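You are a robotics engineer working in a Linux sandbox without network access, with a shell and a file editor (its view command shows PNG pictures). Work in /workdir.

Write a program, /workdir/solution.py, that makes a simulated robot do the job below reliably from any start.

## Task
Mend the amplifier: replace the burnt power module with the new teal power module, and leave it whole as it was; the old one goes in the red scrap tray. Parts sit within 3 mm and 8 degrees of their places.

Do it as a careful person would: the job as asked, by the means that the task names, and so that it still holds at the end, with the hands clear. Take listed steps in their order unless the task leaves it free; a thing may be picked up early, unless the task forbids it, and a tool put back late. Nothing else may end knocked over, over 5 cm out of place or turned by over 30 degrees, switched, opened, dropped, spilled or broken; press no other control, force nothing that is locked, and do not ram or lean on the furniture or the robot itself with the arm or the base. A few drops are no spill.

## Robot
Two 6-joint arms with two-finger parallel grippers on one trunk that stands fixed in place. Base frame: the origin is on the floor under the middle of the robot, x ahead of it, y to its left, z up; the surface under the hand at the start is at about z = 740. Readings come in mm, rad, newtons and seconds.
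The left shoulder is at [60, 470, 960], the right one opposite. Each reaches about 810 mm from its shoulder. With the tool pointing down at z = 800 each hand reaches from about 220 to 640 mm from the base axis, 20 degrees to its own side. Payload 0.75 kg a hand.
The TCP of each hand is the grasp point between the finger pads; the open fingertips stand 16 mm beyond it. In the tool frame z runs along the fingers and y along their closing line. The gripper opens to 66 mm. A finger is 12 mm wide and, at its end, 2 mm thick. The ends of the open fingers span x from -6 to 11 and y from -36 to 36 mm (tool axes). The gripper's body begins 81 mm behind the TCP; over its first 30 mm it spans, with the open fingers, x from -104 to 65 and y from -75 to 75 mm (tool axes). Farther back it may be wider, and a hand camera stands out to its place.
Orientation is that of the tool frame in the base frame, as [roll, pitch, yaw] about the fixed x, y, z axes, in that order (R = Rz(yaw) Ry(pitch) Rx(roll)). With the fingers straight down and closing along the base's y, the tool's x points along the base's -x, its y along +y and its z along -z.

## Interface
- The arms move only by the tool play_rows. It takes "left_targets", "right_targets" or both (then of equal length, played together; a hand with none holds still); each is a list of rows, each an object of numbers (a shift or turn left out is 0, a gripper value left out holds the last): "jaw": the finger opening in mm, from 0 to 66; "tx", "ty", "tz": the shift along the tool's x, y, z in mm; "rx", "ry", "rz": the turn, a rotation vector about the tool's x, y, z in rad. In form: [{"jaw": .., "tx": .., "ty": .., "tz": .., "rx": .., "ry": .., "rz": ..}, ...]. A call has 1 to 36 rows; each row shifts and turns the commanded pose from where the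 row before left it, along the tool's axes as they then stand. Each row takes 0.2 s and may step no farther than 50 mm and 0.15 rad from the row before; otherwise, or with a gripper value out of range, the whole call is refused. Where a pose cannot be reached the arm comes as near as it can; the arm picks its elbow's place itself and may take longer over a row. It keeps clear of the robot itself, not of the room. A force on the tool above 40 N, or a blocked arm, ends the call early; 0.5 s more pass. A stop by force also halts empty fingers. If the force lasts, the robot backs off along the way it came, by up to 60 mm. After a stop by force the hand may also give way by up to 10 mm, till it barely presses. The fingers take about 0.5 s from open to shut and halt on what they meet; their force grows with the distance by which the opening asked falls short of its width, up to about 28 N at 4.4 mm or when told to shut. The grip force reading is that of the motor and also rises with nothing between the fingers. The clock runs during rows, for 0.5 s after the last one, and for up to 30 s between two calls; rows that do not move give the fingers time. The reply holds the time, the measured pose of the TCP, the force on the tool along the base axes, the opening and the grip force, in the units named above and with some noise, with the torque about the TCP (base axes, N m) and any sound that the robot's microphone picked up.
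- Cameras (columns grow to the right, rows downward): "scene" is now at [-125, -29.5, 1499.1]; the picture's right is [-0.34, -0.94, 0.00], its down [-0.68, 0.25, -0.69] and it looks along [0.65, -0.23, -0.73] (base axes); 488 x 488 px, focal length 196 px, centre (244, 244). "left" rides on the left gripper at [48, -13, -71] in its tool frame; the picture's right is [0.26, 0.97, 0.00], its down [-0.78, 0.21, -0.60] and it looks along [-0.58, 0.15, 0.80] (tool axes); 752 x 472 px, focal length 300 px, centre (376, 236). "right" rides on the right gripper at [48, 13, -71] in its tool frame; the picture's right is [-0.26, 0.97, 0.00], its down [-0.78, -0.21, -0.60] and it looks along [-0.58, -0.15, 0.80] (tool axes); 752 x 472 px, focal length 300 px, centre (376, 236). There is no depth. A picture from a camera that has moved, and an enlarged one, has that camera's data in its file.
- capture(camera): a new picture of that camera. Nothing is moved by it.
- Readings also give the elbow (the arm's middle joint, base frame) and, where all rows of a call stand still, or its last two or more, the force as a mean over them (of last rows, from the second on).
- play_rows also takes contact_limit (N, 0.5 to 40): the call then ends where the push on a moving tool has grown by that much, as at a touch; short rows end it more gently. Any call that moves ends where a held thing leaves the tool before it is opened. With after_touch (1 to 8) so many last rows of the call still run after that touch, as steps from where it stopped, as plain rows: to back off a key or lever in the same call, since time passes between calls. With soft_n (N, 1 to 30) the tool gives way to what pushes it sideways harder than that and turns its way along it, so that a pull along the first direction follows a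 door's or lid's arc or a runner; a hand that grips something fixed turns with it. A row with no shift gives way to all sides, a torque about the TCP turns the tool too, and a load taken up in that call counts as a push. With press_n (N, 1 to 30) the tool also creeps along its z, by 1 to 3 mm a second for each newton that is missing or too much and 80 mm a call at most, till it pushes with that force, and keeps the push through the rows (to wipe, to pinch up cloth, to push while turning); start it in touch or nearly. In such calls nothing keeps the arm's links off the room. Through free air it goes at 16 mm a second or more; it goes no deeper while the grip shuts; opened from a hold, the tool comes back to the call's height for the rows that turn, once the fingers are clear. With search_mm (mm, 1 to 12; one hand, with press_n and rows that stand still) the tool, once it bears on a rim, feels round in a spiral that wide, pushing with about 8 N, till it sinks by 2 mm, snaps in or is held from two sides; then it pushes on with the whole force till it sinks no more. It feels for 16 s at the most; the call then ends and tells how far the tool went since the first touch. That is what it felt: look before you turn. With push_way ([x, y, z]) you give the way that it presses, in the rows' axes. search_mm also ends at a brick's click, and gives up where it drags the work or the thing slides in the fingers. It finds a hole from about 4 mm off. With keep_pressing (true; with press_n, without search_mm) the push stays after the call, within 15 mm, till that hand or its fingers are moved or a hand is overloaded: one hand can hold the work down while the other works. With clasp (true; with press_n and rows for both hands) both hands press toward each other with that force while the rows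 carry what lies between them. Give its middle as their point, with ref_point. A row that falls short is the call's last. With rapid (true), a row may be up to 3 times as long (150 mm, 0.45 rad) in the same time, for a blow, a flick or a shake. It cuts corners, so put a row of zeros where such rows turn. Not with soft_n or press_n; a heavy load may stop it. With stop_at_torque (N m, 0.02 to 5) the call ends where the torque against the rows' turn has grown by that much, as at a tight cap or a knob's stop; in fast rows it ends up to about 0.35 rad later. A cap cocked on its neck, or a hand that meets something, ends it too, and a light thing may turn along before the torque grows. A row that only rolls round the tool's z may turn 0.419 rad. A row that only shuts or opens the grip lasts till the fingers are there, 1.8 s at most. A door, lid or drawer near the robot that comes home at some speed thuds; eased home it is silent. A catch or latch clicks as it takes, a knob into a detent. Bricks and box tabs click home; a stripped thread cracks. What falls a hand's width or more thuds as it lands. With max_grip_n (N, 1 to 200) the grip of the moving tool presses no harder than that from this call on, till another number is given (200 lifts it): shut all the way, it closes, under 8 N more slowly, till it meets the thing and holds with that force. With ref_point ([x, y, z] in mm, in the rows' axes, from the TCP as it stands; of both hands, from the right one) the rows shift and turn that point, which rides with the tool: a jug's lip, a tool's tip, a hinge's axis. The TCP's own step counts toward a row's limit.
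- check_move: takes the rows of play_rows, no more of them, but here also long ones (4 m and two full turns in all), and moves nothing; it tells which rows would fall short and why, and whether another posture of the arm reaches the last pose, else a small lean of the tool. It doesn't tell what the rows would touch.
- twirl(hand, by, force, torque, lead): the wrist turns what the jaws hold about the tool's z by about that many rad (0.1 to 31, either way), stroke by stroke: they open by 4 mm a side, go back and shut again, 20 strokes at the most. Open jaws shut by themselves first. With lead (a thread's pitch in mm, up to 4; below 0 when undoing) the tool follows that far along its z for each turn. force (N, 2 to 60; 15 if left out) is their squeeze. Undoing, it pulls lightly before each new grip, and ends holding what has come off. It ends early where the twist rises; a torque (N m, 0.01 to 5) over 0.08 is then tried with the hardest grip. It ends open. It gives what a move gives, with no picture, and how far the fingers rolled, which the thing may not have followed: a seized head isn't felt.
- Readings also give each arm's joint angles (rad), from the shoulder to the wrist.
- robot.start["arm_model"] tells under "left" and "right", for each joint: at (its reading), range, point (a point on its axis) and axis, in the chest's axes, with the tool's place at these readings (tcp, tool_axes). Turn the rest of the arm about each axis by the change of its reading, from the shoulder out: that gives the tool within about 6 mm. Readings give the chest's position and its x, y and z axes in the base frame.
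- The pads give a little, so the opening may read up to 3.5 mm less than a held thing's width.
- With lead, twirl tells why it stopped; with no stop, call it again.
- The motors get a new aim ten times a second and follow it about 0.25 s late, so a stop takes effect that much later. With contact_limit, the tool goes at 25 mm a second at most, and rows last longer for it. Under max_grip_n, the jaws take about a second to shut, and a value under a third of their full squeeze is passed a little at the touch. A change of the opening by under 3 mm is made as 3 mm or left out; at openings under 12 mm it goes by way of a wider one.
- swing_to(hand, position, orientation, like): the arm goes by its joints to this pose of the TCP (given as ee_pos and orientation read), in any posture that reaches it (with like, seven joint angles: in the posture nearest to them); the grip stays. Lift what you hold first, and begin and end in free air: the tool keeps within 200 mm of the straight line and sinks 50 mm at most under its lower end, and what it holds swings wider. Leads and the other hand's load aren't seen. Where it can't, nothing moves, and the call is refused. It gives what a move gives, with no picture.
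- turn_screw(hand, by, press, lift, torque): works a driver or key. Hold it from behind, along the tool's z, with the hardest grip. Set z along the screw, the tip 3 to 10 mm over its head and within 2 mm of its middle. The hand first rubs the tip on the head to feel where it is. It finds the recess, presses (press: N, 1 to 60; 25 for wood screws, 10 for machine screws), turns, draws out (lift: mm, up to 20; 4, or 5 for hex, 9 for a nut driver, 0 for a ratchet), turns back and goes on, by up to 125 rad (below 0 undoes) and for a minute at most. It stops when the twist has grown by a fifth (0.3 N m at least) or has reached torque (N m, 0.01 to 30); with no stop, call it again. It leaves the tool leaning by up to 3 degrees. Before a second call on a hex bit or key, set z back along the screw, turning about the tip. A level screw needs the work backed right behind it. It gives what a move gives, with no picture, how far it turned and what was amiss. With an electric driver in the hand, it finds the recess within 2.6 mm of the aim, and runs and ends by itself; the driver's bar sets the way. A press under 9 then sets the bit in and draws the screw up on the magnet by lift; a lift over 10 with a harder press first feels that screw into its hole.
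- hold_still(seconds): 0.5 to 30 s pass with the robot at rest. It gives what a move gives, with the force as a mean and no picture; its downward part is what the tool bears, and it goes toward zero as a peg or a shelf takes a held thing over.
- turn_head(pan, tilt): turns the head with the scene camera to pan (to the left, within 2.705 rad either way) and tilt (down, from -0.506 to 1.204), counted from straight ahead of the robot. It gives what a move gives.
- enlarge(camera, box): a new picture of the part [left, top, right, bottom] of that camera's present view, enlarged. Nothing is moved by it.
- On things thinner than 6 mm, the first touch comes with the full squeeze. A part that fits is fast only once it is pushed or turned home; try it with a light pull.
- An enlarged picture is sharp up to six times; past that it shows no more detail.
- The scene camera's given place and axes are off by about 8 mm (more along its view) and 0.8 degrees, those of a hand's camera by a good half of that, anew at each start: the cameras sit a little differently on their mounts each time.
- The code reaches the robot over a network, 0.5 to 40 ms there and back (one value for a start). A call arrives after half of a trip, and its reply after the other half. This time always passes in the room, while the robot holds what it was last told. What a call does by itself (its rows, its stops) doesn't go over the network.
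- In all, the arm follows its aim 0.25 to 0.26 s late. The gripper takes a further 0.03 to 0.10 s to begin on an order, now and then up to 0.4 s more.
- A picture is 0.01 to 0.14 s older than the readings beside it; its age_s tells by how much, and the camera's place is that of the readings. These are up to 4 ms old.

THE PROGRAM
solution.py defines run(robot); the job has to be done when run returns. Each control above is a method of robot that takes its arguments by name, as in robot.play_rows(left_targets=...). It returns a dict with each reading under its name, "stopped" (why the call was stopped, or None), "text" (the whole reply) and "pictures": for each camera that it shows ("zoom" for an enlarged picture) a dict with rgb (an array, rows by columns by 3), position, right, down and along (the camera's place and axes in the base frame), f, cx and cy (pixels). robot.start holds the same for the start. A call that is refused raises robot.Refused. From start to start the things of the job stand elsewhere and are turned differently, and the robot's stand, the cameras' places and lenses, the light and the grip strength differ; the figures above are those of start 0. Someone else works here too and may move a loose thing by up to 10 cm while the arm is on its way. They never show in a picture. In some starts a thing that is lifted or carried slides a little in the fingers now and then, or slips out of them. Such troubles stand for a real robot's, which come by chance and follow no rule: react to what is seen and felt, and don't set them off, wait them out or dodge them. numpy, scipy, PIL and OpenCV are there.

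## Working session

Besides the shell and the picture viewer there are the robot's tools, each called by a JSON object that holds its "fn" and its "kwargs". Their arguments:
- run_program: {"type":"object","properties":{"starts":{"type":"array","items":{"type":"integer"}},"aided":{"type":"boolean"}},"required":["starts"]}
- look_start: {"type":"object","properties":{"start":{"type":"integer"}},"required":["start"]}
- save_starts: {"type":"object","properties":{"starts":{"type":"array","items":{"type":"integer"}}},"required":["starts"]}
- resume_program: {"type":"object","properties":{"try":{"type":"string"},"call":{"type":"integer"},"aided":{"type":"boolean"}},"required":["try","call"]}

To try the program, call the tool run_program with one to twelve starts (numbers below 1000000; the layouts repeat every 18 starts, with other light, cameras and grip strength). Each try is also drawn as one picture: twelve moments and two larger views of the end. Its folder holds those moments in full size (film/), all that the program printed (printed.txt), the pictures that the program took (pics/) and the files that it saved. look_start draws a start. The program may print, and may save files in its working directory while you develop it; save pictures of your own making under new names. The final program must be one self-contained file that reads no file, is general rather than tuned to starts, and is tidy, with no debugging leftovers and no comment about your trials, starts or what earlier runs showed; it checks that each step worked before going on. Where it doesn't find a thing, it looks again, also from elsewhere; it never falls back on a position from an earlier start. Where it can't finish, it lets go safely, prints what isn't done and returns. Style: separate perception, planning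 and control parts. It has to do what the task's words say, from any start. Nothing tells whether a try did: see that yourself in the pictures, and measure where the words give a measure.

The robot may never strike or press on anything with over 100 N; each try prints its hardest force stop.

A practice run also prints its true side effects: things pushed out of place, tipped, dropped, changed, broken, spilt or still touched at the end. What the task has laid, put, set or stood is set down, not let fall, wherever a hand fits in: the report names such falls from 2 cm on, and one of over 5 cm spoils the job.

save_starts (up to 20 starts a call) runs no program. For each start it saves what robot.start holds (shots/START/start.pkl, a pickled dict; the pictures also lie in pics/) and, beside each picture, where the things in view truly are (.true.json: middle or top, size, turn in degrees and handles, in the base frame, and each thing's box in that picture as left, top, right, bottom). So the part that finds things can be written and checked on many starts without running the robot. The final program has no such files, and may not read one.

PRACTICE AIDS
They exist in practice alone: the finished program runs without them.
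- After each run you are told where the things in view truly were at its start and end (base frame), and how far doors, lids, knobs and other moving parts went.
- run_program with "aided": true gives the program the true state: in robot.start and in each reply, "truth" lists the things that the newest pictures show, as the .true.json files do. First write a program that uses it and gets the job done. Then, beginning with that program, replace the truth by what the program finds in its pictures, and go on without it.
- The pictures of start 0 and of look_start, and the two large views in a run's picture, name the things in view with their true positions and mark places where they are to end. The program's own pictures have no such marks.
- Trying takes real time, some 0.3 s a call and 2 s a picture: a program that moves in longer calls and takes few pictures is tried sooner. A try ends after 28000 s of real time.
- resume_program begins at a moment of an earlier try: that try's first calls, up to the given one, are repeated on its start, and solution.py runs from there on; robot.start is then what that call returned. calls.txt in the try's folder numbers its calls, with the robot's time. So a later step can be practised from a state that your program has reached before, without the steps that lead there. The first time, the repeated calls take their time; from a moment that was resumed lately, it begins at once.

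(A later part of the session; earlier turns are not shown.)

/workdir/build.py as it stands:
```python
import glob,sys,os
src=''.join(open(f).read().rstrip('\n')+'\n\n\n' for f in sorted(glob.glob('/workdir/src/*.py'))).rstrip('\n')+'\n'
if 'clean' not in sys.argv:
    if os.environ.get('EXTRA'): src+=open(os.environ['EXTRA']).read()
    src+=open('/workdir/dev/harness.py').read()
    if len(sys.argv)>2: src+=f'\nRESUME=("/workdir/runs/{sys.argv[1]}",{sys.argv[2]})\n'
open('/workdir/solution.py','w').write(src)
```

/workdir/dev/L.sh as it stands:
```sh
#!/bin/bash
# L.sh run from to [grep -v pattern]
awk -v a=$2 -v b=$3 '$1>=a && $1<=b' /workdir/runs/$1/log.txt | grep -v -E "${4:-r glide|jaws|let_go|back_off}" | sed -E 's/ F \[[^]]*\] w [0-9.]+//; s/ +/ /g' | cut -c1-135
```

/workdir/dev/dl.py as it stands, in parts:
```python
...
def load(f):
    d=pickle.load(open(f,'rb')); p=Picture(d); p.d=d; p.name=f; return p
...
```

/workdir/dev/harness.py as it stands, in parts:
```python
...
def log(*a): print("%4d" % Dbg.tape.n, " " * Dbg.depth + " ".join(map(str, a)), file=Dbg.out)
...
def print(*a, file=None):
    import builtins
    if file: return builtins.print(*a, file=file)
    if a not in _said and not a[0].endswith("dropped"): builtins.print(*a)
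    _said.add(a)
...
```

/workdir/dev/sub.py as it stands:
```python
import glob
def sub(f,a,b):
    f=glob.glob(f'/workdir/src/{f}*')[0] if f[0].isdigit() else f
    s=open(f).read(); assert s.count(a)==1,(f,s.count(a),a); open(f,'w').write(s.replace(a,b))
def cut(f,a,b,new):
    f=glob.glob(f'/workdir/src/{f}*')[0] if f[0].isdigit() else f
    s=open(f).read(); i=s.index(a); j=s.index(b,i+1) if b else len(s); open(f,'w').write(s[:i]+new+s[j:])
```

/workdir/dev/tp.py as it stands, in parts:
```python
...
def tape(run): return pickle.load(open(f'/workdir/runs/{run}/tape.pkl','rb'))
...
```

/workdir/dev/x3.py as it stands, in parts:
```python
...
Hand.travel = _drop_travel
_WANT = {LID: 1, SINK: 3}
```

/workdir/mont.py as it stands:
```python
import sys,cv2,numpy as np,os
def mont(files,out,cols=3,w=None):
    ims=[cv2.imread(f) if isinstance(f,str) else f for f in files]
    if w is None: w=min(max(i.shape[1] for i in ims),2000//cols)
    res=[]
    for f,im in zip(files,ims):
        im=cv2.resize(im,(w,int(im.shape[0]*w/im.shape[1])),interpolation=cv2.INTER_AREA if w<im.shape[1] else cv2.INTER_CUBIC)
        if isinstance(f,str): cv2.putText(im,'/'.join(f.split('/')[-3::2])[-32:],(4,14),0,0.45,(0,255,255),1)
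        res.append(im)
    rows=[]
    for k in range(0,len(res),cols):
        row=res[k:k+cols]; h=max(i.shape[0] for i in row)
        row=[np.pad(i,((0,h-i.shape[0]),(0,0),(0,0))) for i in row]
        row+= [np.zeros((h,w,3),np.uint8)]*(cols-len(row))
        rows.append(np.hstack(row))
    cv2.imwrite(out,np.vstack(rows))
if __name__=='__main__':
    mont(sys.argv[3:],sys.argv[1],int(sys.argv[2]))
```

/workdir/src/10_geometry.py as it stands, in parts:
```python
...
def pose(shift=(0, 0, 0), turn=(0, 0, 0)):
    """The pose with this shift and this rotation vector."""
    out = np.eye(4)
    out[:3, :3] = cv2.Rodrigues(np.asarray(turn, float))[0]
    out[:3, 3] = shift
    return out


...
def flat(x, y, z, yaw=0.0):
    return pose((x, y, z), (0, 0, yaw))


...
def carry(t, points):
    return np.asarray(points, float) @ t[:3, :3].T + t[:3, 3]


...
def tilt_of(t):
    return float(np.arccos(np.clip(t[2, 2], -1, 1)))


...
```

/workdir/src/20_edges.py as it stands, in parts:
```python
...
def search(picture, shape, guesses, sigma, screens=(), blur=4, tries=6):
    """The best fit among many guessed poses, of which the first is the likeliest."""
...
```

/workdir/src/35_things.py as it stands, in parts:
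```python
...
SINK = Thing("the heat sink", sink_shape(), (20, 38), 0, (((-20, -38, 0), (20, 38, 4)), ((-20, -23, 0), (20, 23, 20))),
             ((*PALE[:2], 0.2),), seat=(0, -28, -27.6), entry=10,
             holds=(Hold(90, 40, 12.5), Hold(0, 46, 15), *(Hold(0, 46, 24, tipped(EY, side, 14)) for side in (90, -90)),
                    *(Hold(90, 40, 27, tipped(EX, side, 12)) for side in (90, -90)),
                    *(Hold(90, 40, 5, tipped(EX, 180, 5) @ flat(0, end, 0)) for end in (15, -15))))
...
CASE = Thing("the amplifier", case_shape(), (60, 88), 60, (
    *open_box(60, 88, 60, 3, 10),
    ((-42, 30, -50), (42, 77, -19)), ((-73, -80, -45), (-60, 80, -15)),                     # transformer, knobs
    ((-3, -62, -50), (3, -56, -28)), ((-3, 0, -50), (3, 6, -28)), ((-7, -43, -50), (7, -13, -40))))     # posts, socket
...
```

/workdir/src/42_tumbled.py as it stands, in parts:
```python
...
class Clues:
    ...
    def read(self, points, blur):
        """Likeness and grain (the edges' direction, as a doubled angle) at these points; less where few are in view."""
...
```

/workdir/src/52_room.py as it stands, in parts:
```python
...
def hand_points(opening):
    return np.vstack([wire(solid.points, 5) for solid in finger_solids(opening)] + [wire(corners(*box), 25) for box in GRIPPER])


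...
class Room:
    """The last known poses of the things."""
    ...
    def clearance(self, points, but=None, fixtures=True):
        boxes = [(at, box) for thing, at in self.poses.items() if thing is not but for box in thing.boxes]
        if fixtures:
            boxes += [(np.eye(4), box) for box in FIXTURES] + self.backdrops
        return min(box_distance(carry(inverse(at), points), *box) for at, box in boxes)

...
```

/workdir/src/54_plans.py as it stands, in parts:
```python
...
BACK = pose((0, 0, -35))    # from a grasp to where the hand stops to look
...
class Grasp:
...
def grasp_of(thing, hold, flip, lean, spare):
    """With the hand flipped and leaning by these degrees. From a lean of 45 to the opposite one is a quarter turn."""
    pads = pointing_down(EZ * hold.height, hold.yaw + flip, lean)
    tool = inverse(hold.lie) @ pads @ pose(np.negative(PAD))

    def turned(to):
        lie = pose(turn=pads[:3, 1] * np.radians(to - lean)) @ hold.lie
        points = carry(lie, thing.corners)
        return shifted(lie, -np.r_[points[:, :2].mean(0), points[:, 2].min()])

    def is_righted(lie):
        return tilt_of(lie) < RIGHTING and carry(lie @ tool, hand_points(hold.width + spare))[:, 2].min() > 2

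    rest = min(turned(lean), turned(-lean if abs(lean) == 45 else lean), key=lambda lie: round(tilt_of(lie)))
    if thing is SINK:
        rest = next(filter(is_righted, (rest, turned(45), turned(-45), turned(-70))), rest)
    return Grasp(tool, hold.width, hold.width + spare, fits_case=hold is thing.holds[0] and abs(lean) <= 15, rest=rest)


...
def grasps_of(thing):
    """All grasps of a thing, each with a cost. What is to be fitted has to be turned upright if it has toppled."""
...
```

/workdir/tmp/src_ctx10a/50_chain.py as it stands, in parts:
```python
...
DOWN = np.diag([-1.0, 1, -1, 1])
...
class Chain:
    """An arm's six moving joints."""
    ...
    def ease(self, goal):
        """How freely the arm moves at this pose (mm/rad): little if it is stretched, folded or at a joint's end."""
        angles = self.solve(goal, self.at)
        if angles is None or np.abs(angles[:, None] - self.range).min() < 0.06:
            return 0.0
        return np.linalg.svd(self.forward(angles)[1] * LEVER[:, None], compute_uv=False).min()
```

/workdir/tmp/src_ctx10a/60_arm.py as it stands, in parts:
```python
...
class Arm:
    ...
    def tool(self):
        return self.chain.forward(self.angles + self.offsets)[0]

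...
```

```bash
cd /workdir && cat > tmp/ed.py <<'E'
from sub import *
sub('54','''    if thing is SINK:
        rest = next(filter(is_righted, (rest, turned(45), turned(-45), turned(-70))), rest)
''','''    if thing is SINK:
        rest = turned(lean) if abs(rest[2, 1]) > 0.9 else rest      # it does not stand on its end
        rest = next(filter(is_righted, (rest, turned(45), turned(-45), turned(-70))), rest)
''')
E
PYTHONPATH=$PYTHONPATH:dev:. python3 tmp/ed.py; cat > dev/t97.py <<'E'
from dl import *
d=pickle.load(open('runs/055_start223/tape.pkl','rb'))[0][2]
chain=Chain(d['arm_model']['right'],np.round(d['chest position']))
room=Room(); room.poses[CASE]=flat(400,-25,800)
for x,y,yaw in ((460,-470,0),(460,-470,90),(460,-470,-90),(420,-190,0),(330,-400,0),(330,-400,90)):
    at=flat(x,y,760.5,np.radians(yaw))@pose(turn=(0,np.pi,0)); out=[]
    for c,g in grasps_of(SINK):
        if tilt_of(at@g.tool@DOWN)<0.9 and tilt_of(g.rest)<2.5 and g.opening-g.width==14:
            pts=hand_points(g.opening); e=at@g.tool
            out.append('%d/%d:%.1f,%d'%(c,np.degrees(tilt_of(g.rest)),room.clearance(carry(e,pts),SINK),min(chain.ease(e),chain.ease(e@BACK))))
    print(x,y,yaw,' '.join(out))
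E
PYTHONPATH=$PYTHONPATH:dev:. python3 dev/t97.py
```

```text
460 -470 0 179/90:-5.4,0 179/90:-2.8,0 179/90:-2.8,0 179/90:-5.4,0 179/90:-0.8,51 135/65:-3.4,51 135/65:-35.7,51 179/90:-31.8,51 135/65:-35.7,51 135/65:3.6,51
460 -470 90 179/90:-5.4,51 179/90:-2.8,51 179/90:-26.8,51 179/90:-30.7,51 179/90:-0.8,0 135/65:-3.4,0 135/65:-3.4,0 179/90:-0.8,0 135/65:3.6,0 135/65:3.6,0
460 -470 -90 179/90:-30.7,51 179/90:-26.8,51 179/90:-2.8,51 179/90:-5.4,51 179/90:-0.8,0 135/65:-3.4,0 135/65:-3.4,0 179/90:-0.8,0 135/65:3.6,0 135/65:3.6,0
420 -190 0 179/90:-5.4,0 179/90:-2.8,0 179/90:-2.8,25 179/90:-5.4,25 179/90:-1.5,0 135/65:-3.4,0 135/65:-3.4,32 179/90:-0.8,32 135/65:3.6,32 135/65:-3.6,0
330 -400 0 179/90:-5.4,61 179/90:-2.8,0 179/90:-2.8,0 179/90:-23.8,27 179/90:-0.8,57 135/65:-3.4,57 135/65:-3.4,43 179/90:-0.8,42 135/65:3.6,43 135/65:3.6,58
330 -400 90 179/90:-5.4,57 179/90:-2.8,57 179/90:-2.8,42 179/90:-5.4,42 179/90:-0.8,0 135/65:-28.8,27 135/65:-3.4,60 179/90:-0.8,0 135/65:3.6,61 135/65:-28.8,26
```

```bash
cd /workdir && sed -i 's/_WANT = {LID: 1, SINK: 3}/_WANT = {LID: 1, SINK: 1}/' dev/x3.py && EXTRA=dev/x3.py python3 build.py; grep -l "spot heat.*t1[78][0-9])" runs/05[45]*/log.txt
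```

```text
runs/054_start223/log.txt
runs/055_start223/log.txt
```

{"fn": "run_program", "kwargs": {"starts": [223], "aided": true}}

```text
start 223: the program ran to its end; ended at 499 s after 426 calls; force stops 0; side effects: none; picture: runs/056_start223/film.png
truly, at the start (base frame, mm): teal power module middle [340.0, -178.0, 750.0], turned 98.0 degrees; amplifier lid middle [405.0, -30.0, 810.0], turned -90.0 degrees; red scrap tray top [475.0, -300.0, 744.0], turned -90.0 degrees; module carrier middle [290.0, -208.0, 746.0], turned -101.0 degrees; red scrap tray middle [475.0, -300.0, 753.0], turned -90.0 degrees; amplifier middle [399.0, -30.0, 770.0], turned -90.0 degrees; leaflet middle [646.0, -5.0, 873.0], turned -87.0 degrees
truly, at the end (base frame, mm): teal power module middle [405.0, -59.0, 762.0], turned -90.0 degrees; heat sink middle [405.0, -59.0, 782.0], turned -89.0 degrees; amplifier lid middle [405.0, -31.0, 810.0], turned -89.0 degrees; burnt power module middle [475.0, -303.0, 754.0], turned 90.0 degrees; red scrap tray top [475.0, -306.0, 744.0], turned -90.0 degrees; red scrap tray middle [475.0, -306.0, 753.0], turned -90.0 degrees; module carrier middle [290.0, -207.0, 746.0], turned -101.0 degrees; amplifier middle [399.0, -31.0, 770.0], turned -89.0 degrees
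The amplifier is mended.
```

```bash
cd /workdir && grep "DROP\|grasp\[\|lower_onto\|AGREED\|!!" runs/056_start223/log.txt | grep -v close_on | sed -E 's/ +/ /g; s/\[\(.*//' | cut -c1-90 | sed -n 4,14p; cp -r src tmp/src_ctx12a; sed -i 's/_WANT = {LID: 1, SINK: 1}/_WANT = {OLD: 1, NEW: 1}/' dev/x3.py && EXTRA=dev/x3.py python3 build.py
```

```text
 75 DROP the heat sink [412.9 -143.9 850.5 y0.8 t0.2]
 75 !! park Trouble('dropped')
 89 spot heat sink AGREED [416.9 -123.0 775.9 y-1.3 t72.5] 
 90 grasp[0.0 8.3 16.9 y90.0 t45.0] w40 o54 False
 104 lower_onto [460.0 -500.0 740.0 y0.0 t0.0]
 179 lower_onto [474.7 -297.0 762.1 y-179.3 t0.0]
 203 spot new module AGREED [344.0 -172.9 759.8 y-171.8 t28.8] 
 205 grasp[-2.1 0.0 3.2 y0.0 t30.0] w44 o58 False
 225 lower_onto [350.0 -310.0 760.3 y90.0 t0.0]
 243 grasp[-0.0 -2.8 3.0 y-90.0 t0.0] w32 o46 True
 288 grasp[0.0 2.8 21.5 y90.0 t0.0] w40 o54 True
```

{"fn": "run_program", "kwargs": {"starts": [215,217,221,222,234,235,236,237], "aided": true}}

```text
start 215: the program ran to its end; ended at 898 s after 780 calls; force stops 1, the hardest at 40 N; side effects: none; picture: runs/057_start215/film.png
truly, at the start (base frame, mm): teal power module middle [328.0, -133.0, 750.0], turned 131.0 degrees; amplifier lid middle [455.0, -30.0, 810.0], turned -90.0 degrees; red scrap tray top [494.0, -211.0, 744.0], turned 170.0 degrees; amplifier middle [449.0, -30.0, 770.0], turned -90.0 degrees; module carrier middle [385.0, -245.0, 746.0], turned -90.0 degrees; red scrap tray middle [494.0, -211.0, 753.0], turned 170.0 degrees; leaflet middle [737.0, 65.0, 873.0], turned -71.0 degrees
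truly, at the end (base frame, mm): teal power module middle [454.0, -55.0, 762.0], turned -90.0 degrees; heat sink middle [454.0, -54.0, 782.0], turned -90.0 degrees; amplifier lid middle [454.0, -26.0, 810.0], turned -90.0 degrees; burnt power module middle [498.0, -205.0, 754.0], turned -10.0 degrees; red scrap tray top [494.0, -211.0, 744.0], turned 170.0 degrees; module carrier middle [385.0, -245.0, 746.0], turned -90.0 degrees; red scrap tray middle [494.0, -211.0, 753.0], turned 170.0 degrees; amplifier middle [448.0, -26.0, 770.0], turned -90.0 degrees
put the burnt module in the scrap tray: the fingers did not close on the burnt module
put the burnt module in the scrap tray: stopped in row 4 (right hand): the force on the tool passed its limit at 40 N (the readings are from after the stop); the commanded pose is now the measured one
put the burnt module in the scrap tray: the burnt module is hemmed in
put the burnt module in the scrap tray: the fingers cannot get at the burnt module
fit the new module: the new module is hemmed in
fit the new module: the fingers cannot get at the new module
The amplifier is mended.

start 217: the program ran to its end; ended at 873 s after 668 calls; force stops 0; side effects: none; picture: runs/057_start217/film.png
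truly, at the start (base frame, mm): teal power module middle [530.0, -176.0, 750.0], turned 20.0 degrees; amplifier lid middle [455.0, -30.0, 810.0], turned -90.0 degrees; red scrap tray top [525.0, -300.0, 744.0], turned -90.0 degrees; module carrier middle [385.0, -245.0, 746.0], turned -90.0 degrees; red scrap tray middle [525.0, -300.0, 753.0], turned -90.0 degrees; amplifier middle [449.0, -30.0, 770.0], turned -90.0 degrees
truly, at the end (base frame, mm): teal power module middle [439.0, -86.0, 762.0], turned 79.0 degrees; heat sink middle [439.0, -86.0, 782.0], turned -101.0 degrees; amplifier lid middle [444.0, -59.0, 810.0], turned -101.0 degrees; burnt power module middle [536.0, -294.0, 760.0], turned -44.0 degrees; red scrap tray top [525.0, -300.0, 744.0], turned -90.0 degrees; module carrier middle [385.0, -245.0, 746.0], turned -90.0 degrees; red scrap tray middle [525.0, -300.0, 753.0], turned -90.0 degrees
put the burnt module in the scrap tray: the fingers cannot get at the burnt module
put the burnt module in the scrap tray: the burnt module is no longer seen where it was
put the burnt module in the scrap tray: the fingers did not close on the burnt module
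The amplifier is mended.

start 221: the program ran to its end; ended at 438 s after 379 calls; force stops 0; side effects: none; picture: runs/057_start221/film.png
truly, at the start (base frame, mm): teal power module middle [283.0, -154.0, 750.0], turned 26.0 degrees; amplifier lid middle [405.0, -30.0, 810.0], turned -90.0 degrees; red scrap tray top [475.0, -300.0, 744.0], turned -90.0 degrees; amplifier middle [399.0, -30.0, 770.0], turned -90.0 degrees; module carrier middle [335.0, -245.0, 746.0], turned -90.0 degrees; red scrap tray middle [475.0, -300.0, 753.0], turned -90.0 degrees; leaflet middle [703.0, -77.0, 873.0], turned -79.0 degrees
truly, at the end (base frame, mm): heat sink middle [406.0, -58.0, 782.0], turned -90.0 degrees; amplifier lid middle [405.0, -30.0, 810.0], turned -90.0 degrees; burnt power module middle [475.0, -293.0, 754.0], turned 90.0 degrees; red scrap tray top [476.0, -300.0, 744.0], turned -90.0 degrees; module carrier middle [335.0, -245.0, 746.0], turned -90.0 degrees; red scrap tray middle [476.0, -300.0, 753.0], turned -90.0 degrees; amplifier middle [399.0, -30.0, 770.0], turned -90.0 degrees
take off the lid: stopped in row 18 (right hand): the held thing left the tool; the commanded pose is now the measured one
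The amplifier is mended.

start 222: the program ran to its end; ended at 492 s after 411 calls; force stops 0; side effects: none; picture: runs/057_start222/film.png
truly, at the start (base frame, mm): teal power module middle [428.0, -198.0, 750.0], turned -10.0 degrees; amplifier lid middle [405.0, -30.0, 810.0], turned -90.0 degrees; red scrap tray top [475.0, -300.0, 744.0], turned -90.0 degrees; module carrier middle [335.0, -245.0, 746.0], turned -90.0 degrees; red scrap tray middle [475.0, -300.0, 753.0], turned -90.0 degrees; amplifier middle [399.0, -30.0, 770.0], turned -90.0 degrees; leaflet middle [721.0, -83.0, 873.0], turned -105.0 degrees
truly, at the end (base frame, mm): heat sink middle [406.0, -58.0, 782.0], turned -90.0 degrees; amplifier lid middle [406.0, -30.0, 810.0], turned -89.0 degrees; burnt power module middle [481.0, -295.0, 760.0], turned 90.0 degrees; red scrap tray top [476.0, -300.0, 744.0], turned -90.0 degrees; module carrier middle [335.0, -245.0, 746.0], turned -90.0 degrees; red scrap tray middle [476.0, -300.0, 753.0], turned -90.0 degrees; amplifier middle [400.0, -30.0, 770.0], turned -89.0 degrees
The amplifier is mended.

start 234: the program ran to its end; ended at 359 s after 337 calls; force stops 0; side effects: amp burnt was dropped, not set down; picture: runs/057_start234/film.png
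truly, at the start (base frame, mm): teal power module middle [321.0, -119.0, 750.0], turned 3.0 degrees; amplifier lid middle [455.0, -30.0, 810.0], turned -90.0 degrees; red scrap tray top [525.0, -300.0, 744.0], turned -90.0 degrees; module carrier middle [385.0, -245.0, 746.0], turned -90.0 degrees; amplifier middle [449.0, -30.0, 770.0], turned -90.0 degrees; red scrap tray middle [525.0, -300.0, 753.0], turned -90.0 degrees
truly, at the end (base frame, mm): teal power module middle [456.0, -57.0, 762.0], turned 90.0 degrees; heat sink middle [456.0, -57.0, 782.0], turned -90.0 degrees; amplifier lid middle [456.0, -29.0, 810.0], turned -90.0 degrees; burnt power module middle [540.0, -274.0, 754.0], turned -172.0 degrees; red scrap tray top [526.0, -297.0, 744.0], turned -90.0 degrees; module carrier middle [385.0, -245.0, 746.0], turned -90.0 degrees; red scrap tray middle [526.0, -297.0, 753.0], turned -90.0 degrees; amplifier middle [450.0, -29.0, 770.0], turned -90.0 degrees
The amplifier is mended.

start 235: the program ran to its end; ended at 385 s after 340 calls; force stops 0; side effects: amp burnt was dropped, not set down; picture: runs/057_start235/film.png
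truly, at the start (base frame, mm): teal power module middle [530.0, -176.0, 750.0], turned 20.0 degrees; amplifier lid middle [455.0, -30.0, 810.0], turned -90.0 degrees; red scrap tray top [525.0, -300.0, 744.0], turned -90.0 degrees; module carrier middle [385.0, -245.0, 746.0], turned -90.0 degrees; amplifier middle [449.0, -30.0, 770.0], turned -90.0 degrees; red scrap tray middle [525.0, -300.0, 753.0], turned -90.0 degrees
truly, at the end (base frame, mm): heat sink middle [455.0, -58.0, 782.0], turned -90.0 degrees; amplifier lid middle [455.0, -30.0, 810.0], turned -90.0 degrees; burnt power module middle [546.0, -315.0, 754.0], turned 96.0 degrees; red scrap tray top [527.0, -301.0, 744.0], turned -90.0 degrees; module carrier middle [385.0, -245.0, 746.0], turned -90.0 degrees; red scrap tray middle [527.0, -301.0, 753.0], turned -90.0 degrees; amplifier middle [449.0, -31.0, 770.0], turned -90.0 degrees
The amplifier is mended.

start 236: the program ran to its end; ended at 606 s after 527 calls; force stops 1, the hardest at 43 N; side effects: none; picture: runs/057_start236/film.png
truly, at the start (base frame, mm): teal power module middle [420.0, -188.0, 750.0], turned -107.0 degrees; amplifier lid middle [405.0, -30.0, 810.0], turned -90.0 degrees; red scrap tray top [475.0, -300.0, 744.0], turned -90.0 degrees; red scrap tray middle [475.0, -300.0, 753.0], turned -90.0 degrees; amplifier middle [399.0, -30.0, 770.0], turned -90.0 degrees; module carrier middle [335.0, -245.0, 746.0], turned -90.0 degrees; leaflet middle [655.0, -100.0, 873.0], turned -91.0 degrees
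truly, at the end (base frame, mm): heat sink middle [406.0, -58.0, 782.0], turned -89.0 degrees; amplifier lid middle [406.0, -30.0, 810.0], turned -89.0 degrees; burnt power module middle [474.0, -296.0, 754.0], turned -90.0 degrees; red scrap tray top [475.0, -299.0, 744.0], turned -90.0 degrees; module carrier middle [335.0, -245.0, 746.0], turned -90.0 degrees; red scrap tray middle [475.0, -299.0, 753.0], turned -90.0 degrees; amplifier middle [400.0, -30.0, 770.0], turned -89.0 degrees
fit the new module: the new module is no longer seen where it was
fit the new module: stopped in row 5 (right hand): the force on the tool passed its limit at 43 N (the readings are from after the stop) (hand on the robot's body); the commanded pose is now the measured one
refit the lid: stopped in row 7 (right hand): the held thing left the tool; the commanded pose is now the measured one
The amplifier is mended.

start 237: the program ran to its end; ended at 418 s after 379 calls; force stops 0; side effects: amp burnt was dropped, not set down; picture: runs/057_start237/film.png
truly, at the start (base frame, mm): teal power module middle [419.0, -162.0, 750.0], turned -146.0 degrees; amplifier lid middle [455.0, -30.0, 810.0], turned -90.0 degrees; red scrap tray top [525.0, -300.0, 744.0], turned -90.0 degrees; module carrier middle [385.0, -245.0, 746.0], turned -90.0 degrees; amplifier middle [449.0, -30.0, 770.0], turned -90.0 degrees; red scrap tray middle [525.0, -300.0, 753.0], turned -90.0 degrees
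truly, at the end (base frame, mm): heat sink middle [456.0, -57.0, 782.0], turned -90.0 degrees; amplifier lid middle [456.0, -29.0, 810.0], turned -90.0 degrees; burnt power module middle [499.0, -273.0, 754.0], turned 95.0 degrees; red scrap tray top [525.0, -300.0, 744.0], turned -90.0 degrees; module carrier middle [385.0, -245.0, 746.0], turned -90.0 degrees; red scrap tray middle [525.0, -300.0, 753.0], turned -90.0 degrees; amplifier middle [450.0, -29.0, 770.0], turned -90.0 degrees
The amplifier is mended.
```

```bash
cd /workdir && n=$(grep "robot's body" runs/057_start236/log.txt | head -1 | awk '{print $1}'); dev/L.sh 057_start236 $((n-9)) $((n+1)) "jaws|let_go|back_off|end_brace|CANNOT" | cut -c1-110 | tail -12; echo; grep "drag\|spot ampl\|!!" runs/057_start217/log.txt | awk '$1>170 && $1<520' | sed -E 's/ +/ /g; s/\(0\.[0-9]+, [0-9]+\) [0-9]+//' | cut -c1-90 | head -24
```

```text
 290 look_round new module
 291 spot carrier None (0.55, 66) 2 true(335 -245 746 y0 t0)
 291 pick new module
 292 grasp[-0.0 -4.4 -21.7 y-90.0 t135.0] w32 o46 False
 292 close_on new module grasp[-0.0 -4.4 -21.7 y-90.0 t135.0] w32 o46 False
 294 r glide [255.2 -229.6 785.6 y95.1 t45.6] miss -2.3 0.2 -0.2 -0.1 0.3 0.2
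 295 spot new module T[250.3 -199.4 740.5 y5.4 t0.2] (0.82, 193) 1 true(238 -194 750 y7 t180)
 297 r settle [253.8 -227.7 785.3 y95.3 t45.7] miss -0.8 -0.9 1.6 -0.5 -0.1 0.1 True
 298 !! glide Trouble("stopped in row 5 (right hand): the force on the tool passed its limit at 43 N (the read
 298 recover
 298 rise
 299 r glide [255.1 -208.5 849.3 y94.2 t46.7] miss 0.6 -0.7 -9.3 -0.8 1.5 -0.5

 189 !! choose_grasp Trouble('the fingers cannot get at the burnt module')
 189 drag T[485.8 -81.2 792.4 y90.0 t0.0]
 211 !! choose_grasp Trouble('the fingers cannot get at the burnt module')
 211 drag T[481.4 -88.5 794.1 y90.0 t0.0]
 232 !! choose_grasp Trouble('the fingers cannot get at the burnt module')
 232 drag T[490.2 -89.0 793.9 y90.0 t0.0]
 258 !! confirm Trouble('the burnt module is no longer seen where it was')
 280 !! close_on Trouble('the fingers did not close on the burnt module')
 298 !! confirm Trouble('the burnt module is no longer seen where it was')
 314 !! confirm Trouble('the burnt module is no longer seen where it was')
 400 spot amplifier [455.1 -59.3 800.2 y-11.0 t0.2]  true(439 -58 770 y-11 t0)
 403 spot amplifier [455.7 -59.0 799.8 y-10.9 t0.2] (1.0, 168) 1 true(439 -58 770 y-11 t0)
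 438 spot amplifier [455.1 -58.8 800.4 y-10.8 t0.1]  true(439 -58 770 y-11 t0)
 457 !! seat Trouble('dropped')
 465 spot amplifier [455.2 -59.1 800.5 y-10.9 t0.2]  true(439 -58 770 y-11 t0)
 505 spot amplifier [455.1 -59.0 800.5 y-10.8 t0.1]  true(439 -58 770 y-11 t0)
```

```bash
cd /workdir && cat > dev/t98.py <<'E'
from dl import *
import re
out=[]
for f in sorted(glob.glob('runs/05[2-7]*/log.txt')):
    L=open(f).read().splitlines(); T=None; row=[]
    for name in ('lid','new module'):
        i=next((k for k,l in enumerate(L) if 'close_on '+name in l),None)
        if i is None: break
        j=next((k for k in range(i,len(L)) if ' grip ' in L[k] and 'true(' in L[k] and L[k].rstrip().endswith(('t0)','t1)','t2)'))),None)
        if j is None: break
        m=re.search(r'load \[(\S+) (\S+).*true\((\S+) (\S+)',L[j]); e=np.array([float(m[1])-float(m[3]),float(m[2])-float(m[4])])
        k=max(k for k in range(j) if re.search(r' r (glide|settle)',L[k])); tool=np.array(re.search(r'\[(\S+) (\S+)',L[k]).groups(),float)
        T=T or pickle.load(open(f[:-7]+'tape.pkl','rb')); read=np.array(T[int(L[k].split()[0])][2]['right_ee_pos'][:2])
        row+=[*e,*(tool-read)]
    if len(row)==8: out.append(row)
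o=np.array(out); print(len(o))
for n,a,b in (('lid',0,2),('new',4,6),('new by lid',4,2)):
    e,d=o[:,a:a+2],o[:,b:b+2]; print(n,'model-true sd',e.std(0),'max',abs(e).max(0),'| less (model-read): mean',(e-d).mean(0),'sd',(e-d).std(0),'max',abs(e-d).max(0))
E
PYTHONPATH=$PYTHONPATH:dev:. timeout 500 python3 dev/t98.py
```

```text
50
lid model-true sd [7.93 7.19] max [16.1 15.1] | less (model-read): mean [-0.59  1.56] sd [1.91 3.43] max [4.  8.1]
new model-true sd [6.33 6.94] max [13.5 14.1] | less (model-read): mean [0.48 1.09] sd [1.94 3.64] max [ 7.7 15.4]
new by lid model-true sd [6.33 6.94] max [13.5 14.1] | less (model-read): mean [0.65 1.06] sd [3.17 3.41] max [6.8 9.3]
```

```bash
cd /workdir; wc -l src/*; cat src/80_job.py
```

```text
   15 src/00_head.py
  110 src/10_geometry.py
  256 src/20_edges.py
  135 src/30_shapes.py
   88 src/35_things.py
  188 src/40_view.py
  126 src/42_tumbled.py
   95 src/45_cameras.py
   51 src/50_chain.py
   84 src/52_room.py
  184 src/54_plans.py
  164 src/60_arm.py
  214 src/70_hand.py
  335 src/80_job.py
 2045 total
# ---------------------------------------------------------------------------
# Control: the job
# ---------------------------------------------------------------------------

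ROUNDS = 16     # of looking and acting, for each step
UNMOVED = spread(0.4, 0.1)      # how far the case may seem to be from where it was just measured
LEFT_REST = pointing_down((280, 300, 1000), 0)
LEFT_LOOKOUTS = [pointing_down(place, 0) for place in ((330, 300, 900), (330, 200, 940))]
RIGHT_LOOKOUTS = [pointing_down(place, 0) for place in ((300, -480, 920), (330, -400, 900))]
SURVEY = [pointing_down(place, yaw) for place, yaw in (((290, -250, 980), 20), ((380, -480, 960), 90), ((300, -470, 960), 0))]
# Tool poses in the amplifier's frame, from which each arm's joints are calibrated
RIGHT_STATIONS = [pointing_down((-100, 10, 110), 0), pointing_down((-60, -90, 100), 45),
                  pointing_down((0, -140, 100), 90), pointing_down((0, -50, 70), 90)]
LEFT_STATIONS = [pointing_down((-30, 100, 100), -70), pointing_down((-10, 70, 60), -90, -15),
                 pointing_down((-75, 40, 80), -10), pointing_down((-10, 90, 60), -90, -30)]
# The left hand's shut fingertips on the transformer; the two hands lean away from each other
BRACE = pointing_down((0, 46, -18.3), -90, -42) @ pose((-8.4, 0, -16.6))
BRACE_WAIT = shifted(BRACE, (0, 70, 80))
UNPLUGGING = grasp_of(OLD, OLD.holds[0], flip=180, lean=15, spare=14)


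class Job:
    """Each step looks, and tells if its goal is met; if not, it acts once."""

    def __init__(self, robot):
        self.robot, self.room, self.head = robot, Room(), Head(robot)
        self.left, self.right = Hand(robot, "left", self.room), Hand(robot, "right", self.room)
        self.snapped = set()
        self.setbacks = 0       # in the present step; they make the hand look from other sides
        self.braced = None      # the case as the left hand sees it, while that hand is at it
        self.steps = [("find the amplifier", self.get_ready),
                      ("take off the lid", lambda: self.set_aside(LID)),
                      ("take off the heat sink", lambda: self.set_aside(SINK)),
                      ("put the burnt module in the scrap tray", self.scrap),
                      ("fit the new module", lambda: self.fit(NEW)),
                      ("refit the heat sink", lambda: self.fit(SINK)),
                      ("refit the lid", lambda: self.fit(LID))]

    def run(self):
        while self.steps and self.persist(*self.steps[0]):
            self.steps.pop(0)
        self.persist("draw the hands back", self.withdraw)
        print("Not done: " + "; ".join(name for name, _ in self.steps) if self.steps else "The amplifier is mended.")

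    def persist(self, name, step):
        troubled, self.setbacks = False, 0
        for _ in range(ROUNDS):
            try:
                if troubled:
                    self.recover()
                troubled = False
                if step():
                    return True
            except (Trouble, self.robot.Refused) as trouble:
                print(f"{name}: {trouble}")
                troubled, self.setbacks = True, self.setbacks + 1
        return False

    # Steps

    def get_ready(self):
        for hand, rest in ((self.left, LEFT_REST), (self.right, RIGHT_LOOKOUTS[0])):
            hand.arm.anchor()
            hand.arm.glide(rest)
        view = self.head.look()
        rough = next((at for at in view.places(LID) if at[2, 3] > RIM), None)
        self.calibrate_camera(self.right, RIGHT_LOOKOUTS)
        if rough is None:
            raise Trouble("the amplifier is not seen")
        self.room.poses.update({LID: rough, CASE: rough @ inverse(LID.seated(np.eye(4)))})
        self.room.update(LID, self.right.calibrate_joints(LID, rough, self.varied(RIGHT_STATIONS)))
        case = self.room.poses[CASE]
        self.room.poses.update({part: part.seated(case) for part in (SINK, OLD)})
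        self.head.correct(rough, self.room.poses[LID])
        view.place = self.head.place
        self.head.map_mat(view)
        view.hide(self.room.poses)
        for thing in (TRAY, NEW, CARRIER):
            for at in itertools.islice(view.places(thing), 1):
                self.room.poses[thing] = at
                view.hide({thing: at})
        foot = view.backdrop(((case[0, 3] + 70, -540), (case[0, 3] + 380, 240)))
        if foot:
            self.room.add_backdrop(*foot)
        return True

    def set_aside(self, part):
        self.observe(part)
        if self.room.is_aside(part):
            return True
        self.pick(part)
        self.park()

    def scrap(self):
        hand, room = self.right, self.room
        case = room.poses[CASE]
        if room.is_home(OLD):
            self.prepare_brace()
        self.observe(OLD)
        if not room.is_home(OLD):
            self.end_brace()
            self.look_round(OLD)
            if TRAY in room.poses and room.is_in(OLD, TRAY):
                return True
        elif self.braced is None or not is_near(case, room.poses[CASE], 6, 4):
            raise Trouble("the amplifier has been moved")
        self.pick(OLD)
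        floor = raised(self.observe(TRAY), -TRAY_DEPTH)
        at = hand.first_reachable(resting_on(floor @ flat(0, 0, 0, k * np.pi / 4), hand.grasp) for k in (0, -1, -2, 1))
        hand.travel(raised(at, 45) @ inverse(hand.grip))
        hand.check_grip()
        hand.confirm(TRAY)
        hand.lower_onto(at)

    def fit(self, part):
        hand, room = self.right, self.room
        if part in self.snapped:
            self.observe(part)
            if room.is_home(part, 0.7 * part.entry):
                return True
            self.snapped.remove(part)
        ready = part is not LID or room.is_aside(LID)
        if ready:
            self.gauge_case(part)
        at = self.observe(part)
        if room.is_home(part):      # it has dropped into its seat
            hand.close_on(part, hand.choose_grasp(part))
            self.press_in(part, twin_near(part.seated(room.poses[CASE]), at))
            return False
        if part is NEW:
            self.look_round(part)
        self.pick(part)
        seat = plan_seat(room, hand.chain, part, hand.grasp)
        if hand.is_losing_grip:
            hand.lower_onto(hand.origin)
        elif ready and seat is not None:
            self.seat(part, seat)
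        else:
            self.park()

    def withdraw(self):
        self.recover()
        self.right.travel(RIGHT_LOOKOUTS[0])
        return True

    # Looking

    def varied(self, stations):
        """After a setback, the same stations a little to one side."""
        angle = 2.4 * self.setbacks
        return [shifted(station, np.array([np.cos(angle), np.sin(angle), 1]) * 15 * (angle > 0)) for station in stations]

    def calibrate_camera(self, hand, lookouts):
        for lookout in lookouts:
            hand.travel(lookout)
            if hand.calibrate_camera():
                return
        raise Trouble("the fingers are not seen")

    def guesses(self, thing):
        """Where to look for a thing: where it was, where the head sees it, in the case, where the hand sees it."""
        if thing in self.room.poses:
            yield self.room.poses[thing]
        self.right.travel(RIGHT_LOOKOUTS[0])
        view = self.head.look()
        view.hide(self.room.poses, but=thing)
        yield from itertools.islice(view.places(thing), 5)
        if thing in PARTS:
            yield thing.seated(self.room.poses[CASE])
        for station in SURVEY:
            self.right.travel(station)
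            yield from itertools.islice(self.right.look(thing).places(thing), 2)

    def observe(self, thing):
        """Go and measure where a thing is."""
        hand, room, tried = self.right, self.room, []
        if thing in PARTS and thing is not LID and room.is_home(thing):
            self.observe(CASE)
            with contextlib.suppress(Trouble):
                return hand.confirm(thing)
        for guess in self.guesses(thing):
            if any(is_near(guess, other, 35, 180) for other in tried):
                continue
            tried.append(guess)
            at = self.measure(thing, guess)
            if at is not None:
                room.update(thing, twin_near(at, room.poses.get(thing, guess)))
                return room.poses[thing]
        raise Trouble(f"{thing.name} is not found")

    def measure(self, thing, guess):
        """Look round a guessed pose, from up to three sides; gives the thing's pose or None."""
        hand, room, views = self.right, self.room, []
        viewpoints = collections.deque(plan_viewpoints(room, hand.chain, hand.points, guess, 10 + thing.half[1] / 2))
        viewpoints.rotate(-(self.setbacks // 2) * (thing in PARTS))
        for viewpoint in itertools.islice(filter(hand.can_go, viewpoints), 3):
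            hand.travel(viewpoint)
            views.append(hand.look(thing))
            fit = views[-1].best_fit(thing, guess)
            if fit and is_plain(fit, guess) and (thing not in PARTS or room.can_lie(thing, fit.pose)):
                return fit.pose
            if fit and thing not in PARTS:
                guess = fit.pose
        if not views or thing not in PARTS:
            return None
        scored = tumbled_poses(thing, views, guess[:3, 3], room.backdrops)
        return confirmed_pose(thing, views, [(at, score) for at, score in scored if room.can_lie(thing, at)])

    def look_round(self, thing):
        """Note where the thing's neighbours are now."""
        here = self.room.poses[thing]
        for other in (TRAY, CARRIER):
            was = self.room.poses.get(other, flat(*here[:2, 3], other.levels[0]))
            if np.linalg.norm((was - here)[:2, 3]) < 120 + other.half[1]:
                at = self.right.look(other).spot(other, was)
                if at is not None and not is_near(at, was, 10, 5):
                    self.room.update(other, level(at))

    def gauge_case(self, part):
        """A part in the hand hides much of the case, so measure that beforehand; for the lid,
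        which hides it all, from where the hand will then be."""
        hand, case = self.right, self.observe(CASE)
        if part is LID:
            grasp = hand.choose_grasp(LID)
            seat = plan_seat(self.room, hand.chain, LID, grasp)
            if seat is not None:
                hand.travel(raised(case @ seat @ grasp.tool, 12))
                hand.confirm(CASE, slack=UNMOVED)

    # Handling

    def pick(self, part):
        hand, plugged = self.right, self.room.is_home(part)
        try:
            grasp = UNPLUGGING if self.braced is not None else hand.choose_grasp(part)
        except Trouble:
            if not plugged:
                hand.drag(*plan_drag(self.room, hand.chain, part))
            raise
        hand.close_on(part, grasp)
        start = hand.arm.tool
        if self.braced is not None:
            self.brace()
            hand.unplug(57)
            self.end_brace()
        elif plugged:
            hand.unplug()
        hand.lift(start)

    def park(self):
        """Set the held part down on bare mat, or else where it was taken."""
        hand, view = self.right, self.head.look()
        view.hide({hand.held: hand.load})
        self.head.map_mat(view)
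        places = plan_parking(self.room, hand.chain, hand.held, hand.grasp, self.head.grid, self.head.bare)
        others = (at for at in places if not is_near(at, hand.origin, 30, 30))
        at = hand.first_reachable(itertools.chain(others, [hand.origin]))
        hand.travel(raised(at, 25) @ inverse(hand.grip))
        hand.check_grip()
        hand.lower_onto(at)

    def seat(self, part, seat):
        hand, room = self.right, self.room

        def goal(above):
            return raised(room.poses[CASE] @ seat, part.entry + above) @ inverse(hand.grip)

        hand.travel(goal(25))
        for above, within in ((20, FAIR), (8, FINE)):
            hand.arm.glide(goal(above), pace=8)
            hand.arm.settle(goal(above), within)
            hand.check_grip()
            if part is not LID and above > 10:
                hand.confirm(CASE, slack=UNMOVED)
        hand.arm.settle(goal(7))
        self.press_in(part, room.poses[CASE] @ seat)

    def press_in(self, part, at):
        hand = self.right
        if not hand.push_home(at):
            hand.arm.relax()
            hand.unplug()
            raise Trouble(f"{part.name} does not go home")
        self.snapped.add(part)
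        hand.let_go()
        self.room.poses[part] = at

    def prepare_brace(self):
        self.right.travel(RIGHT_LOOKOUTS[0])
        self.calibrate_camera(self.left, LEFT_LOOKOUTS)
        self.braced = self.left.calibrate_joints(CASE, self.room.poses[CASE], self.varied(LEFT_STATIONS))
        self.left.arm.glide(self.braced @ BRACE_WAIT)
        self.left.arm.jaws(0)

    def brace(self):
        arm, goal = self.left.arm, self.braced @ BRACE
        arm.glide(raised(goal, 30), pace=15)
        arm.settle(raised(goal, 30), FAIR)
        arm.glide(raised(goal, 5), pace=6)
        for force in (2, 6, 12, 18):
            arm.lean(goal, -force)
        if abs(arm.tool[2, 3] - goal[2, 3]) > 9:
            raise Trouble("the left hand does not find the transformer")

    def end_brace(self):
        if self.braced is not None:
            arm = self.left.arm
            arm.relax()
            arm.glide(raised(arm.tool, 25), self.braced @ BRACE_WAIT, pace=15)
            arm.glide(LEFT_REST)
            self.braced = None

    def recover(self):
        """Get both hands empty and into free air."""
        hand = self.right
        if hand.is_holding and is_near(hand.load, hand.held.seated(self.room.poses[CASE]), 8, 8):
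            hand.let_go()
        self.end_brace()
        if hand.is_holding:
            with contextlib.suppress(Trouble):
                hand.rise()
                self.park()
        if hand.is_holding:
            hand.set_down()
        elif hand.held:
            self.room.poses[hand.held] = flat(*hand.load[:2, 3], hand.held.levels[-1], yaw_of(hand.load))
            hand.held = None
        if hand.grasp:
            hand.back_off()
        hand.rise()
        hand.arm.jaws(66)


def run(robot):
    Job(robot).run()
```

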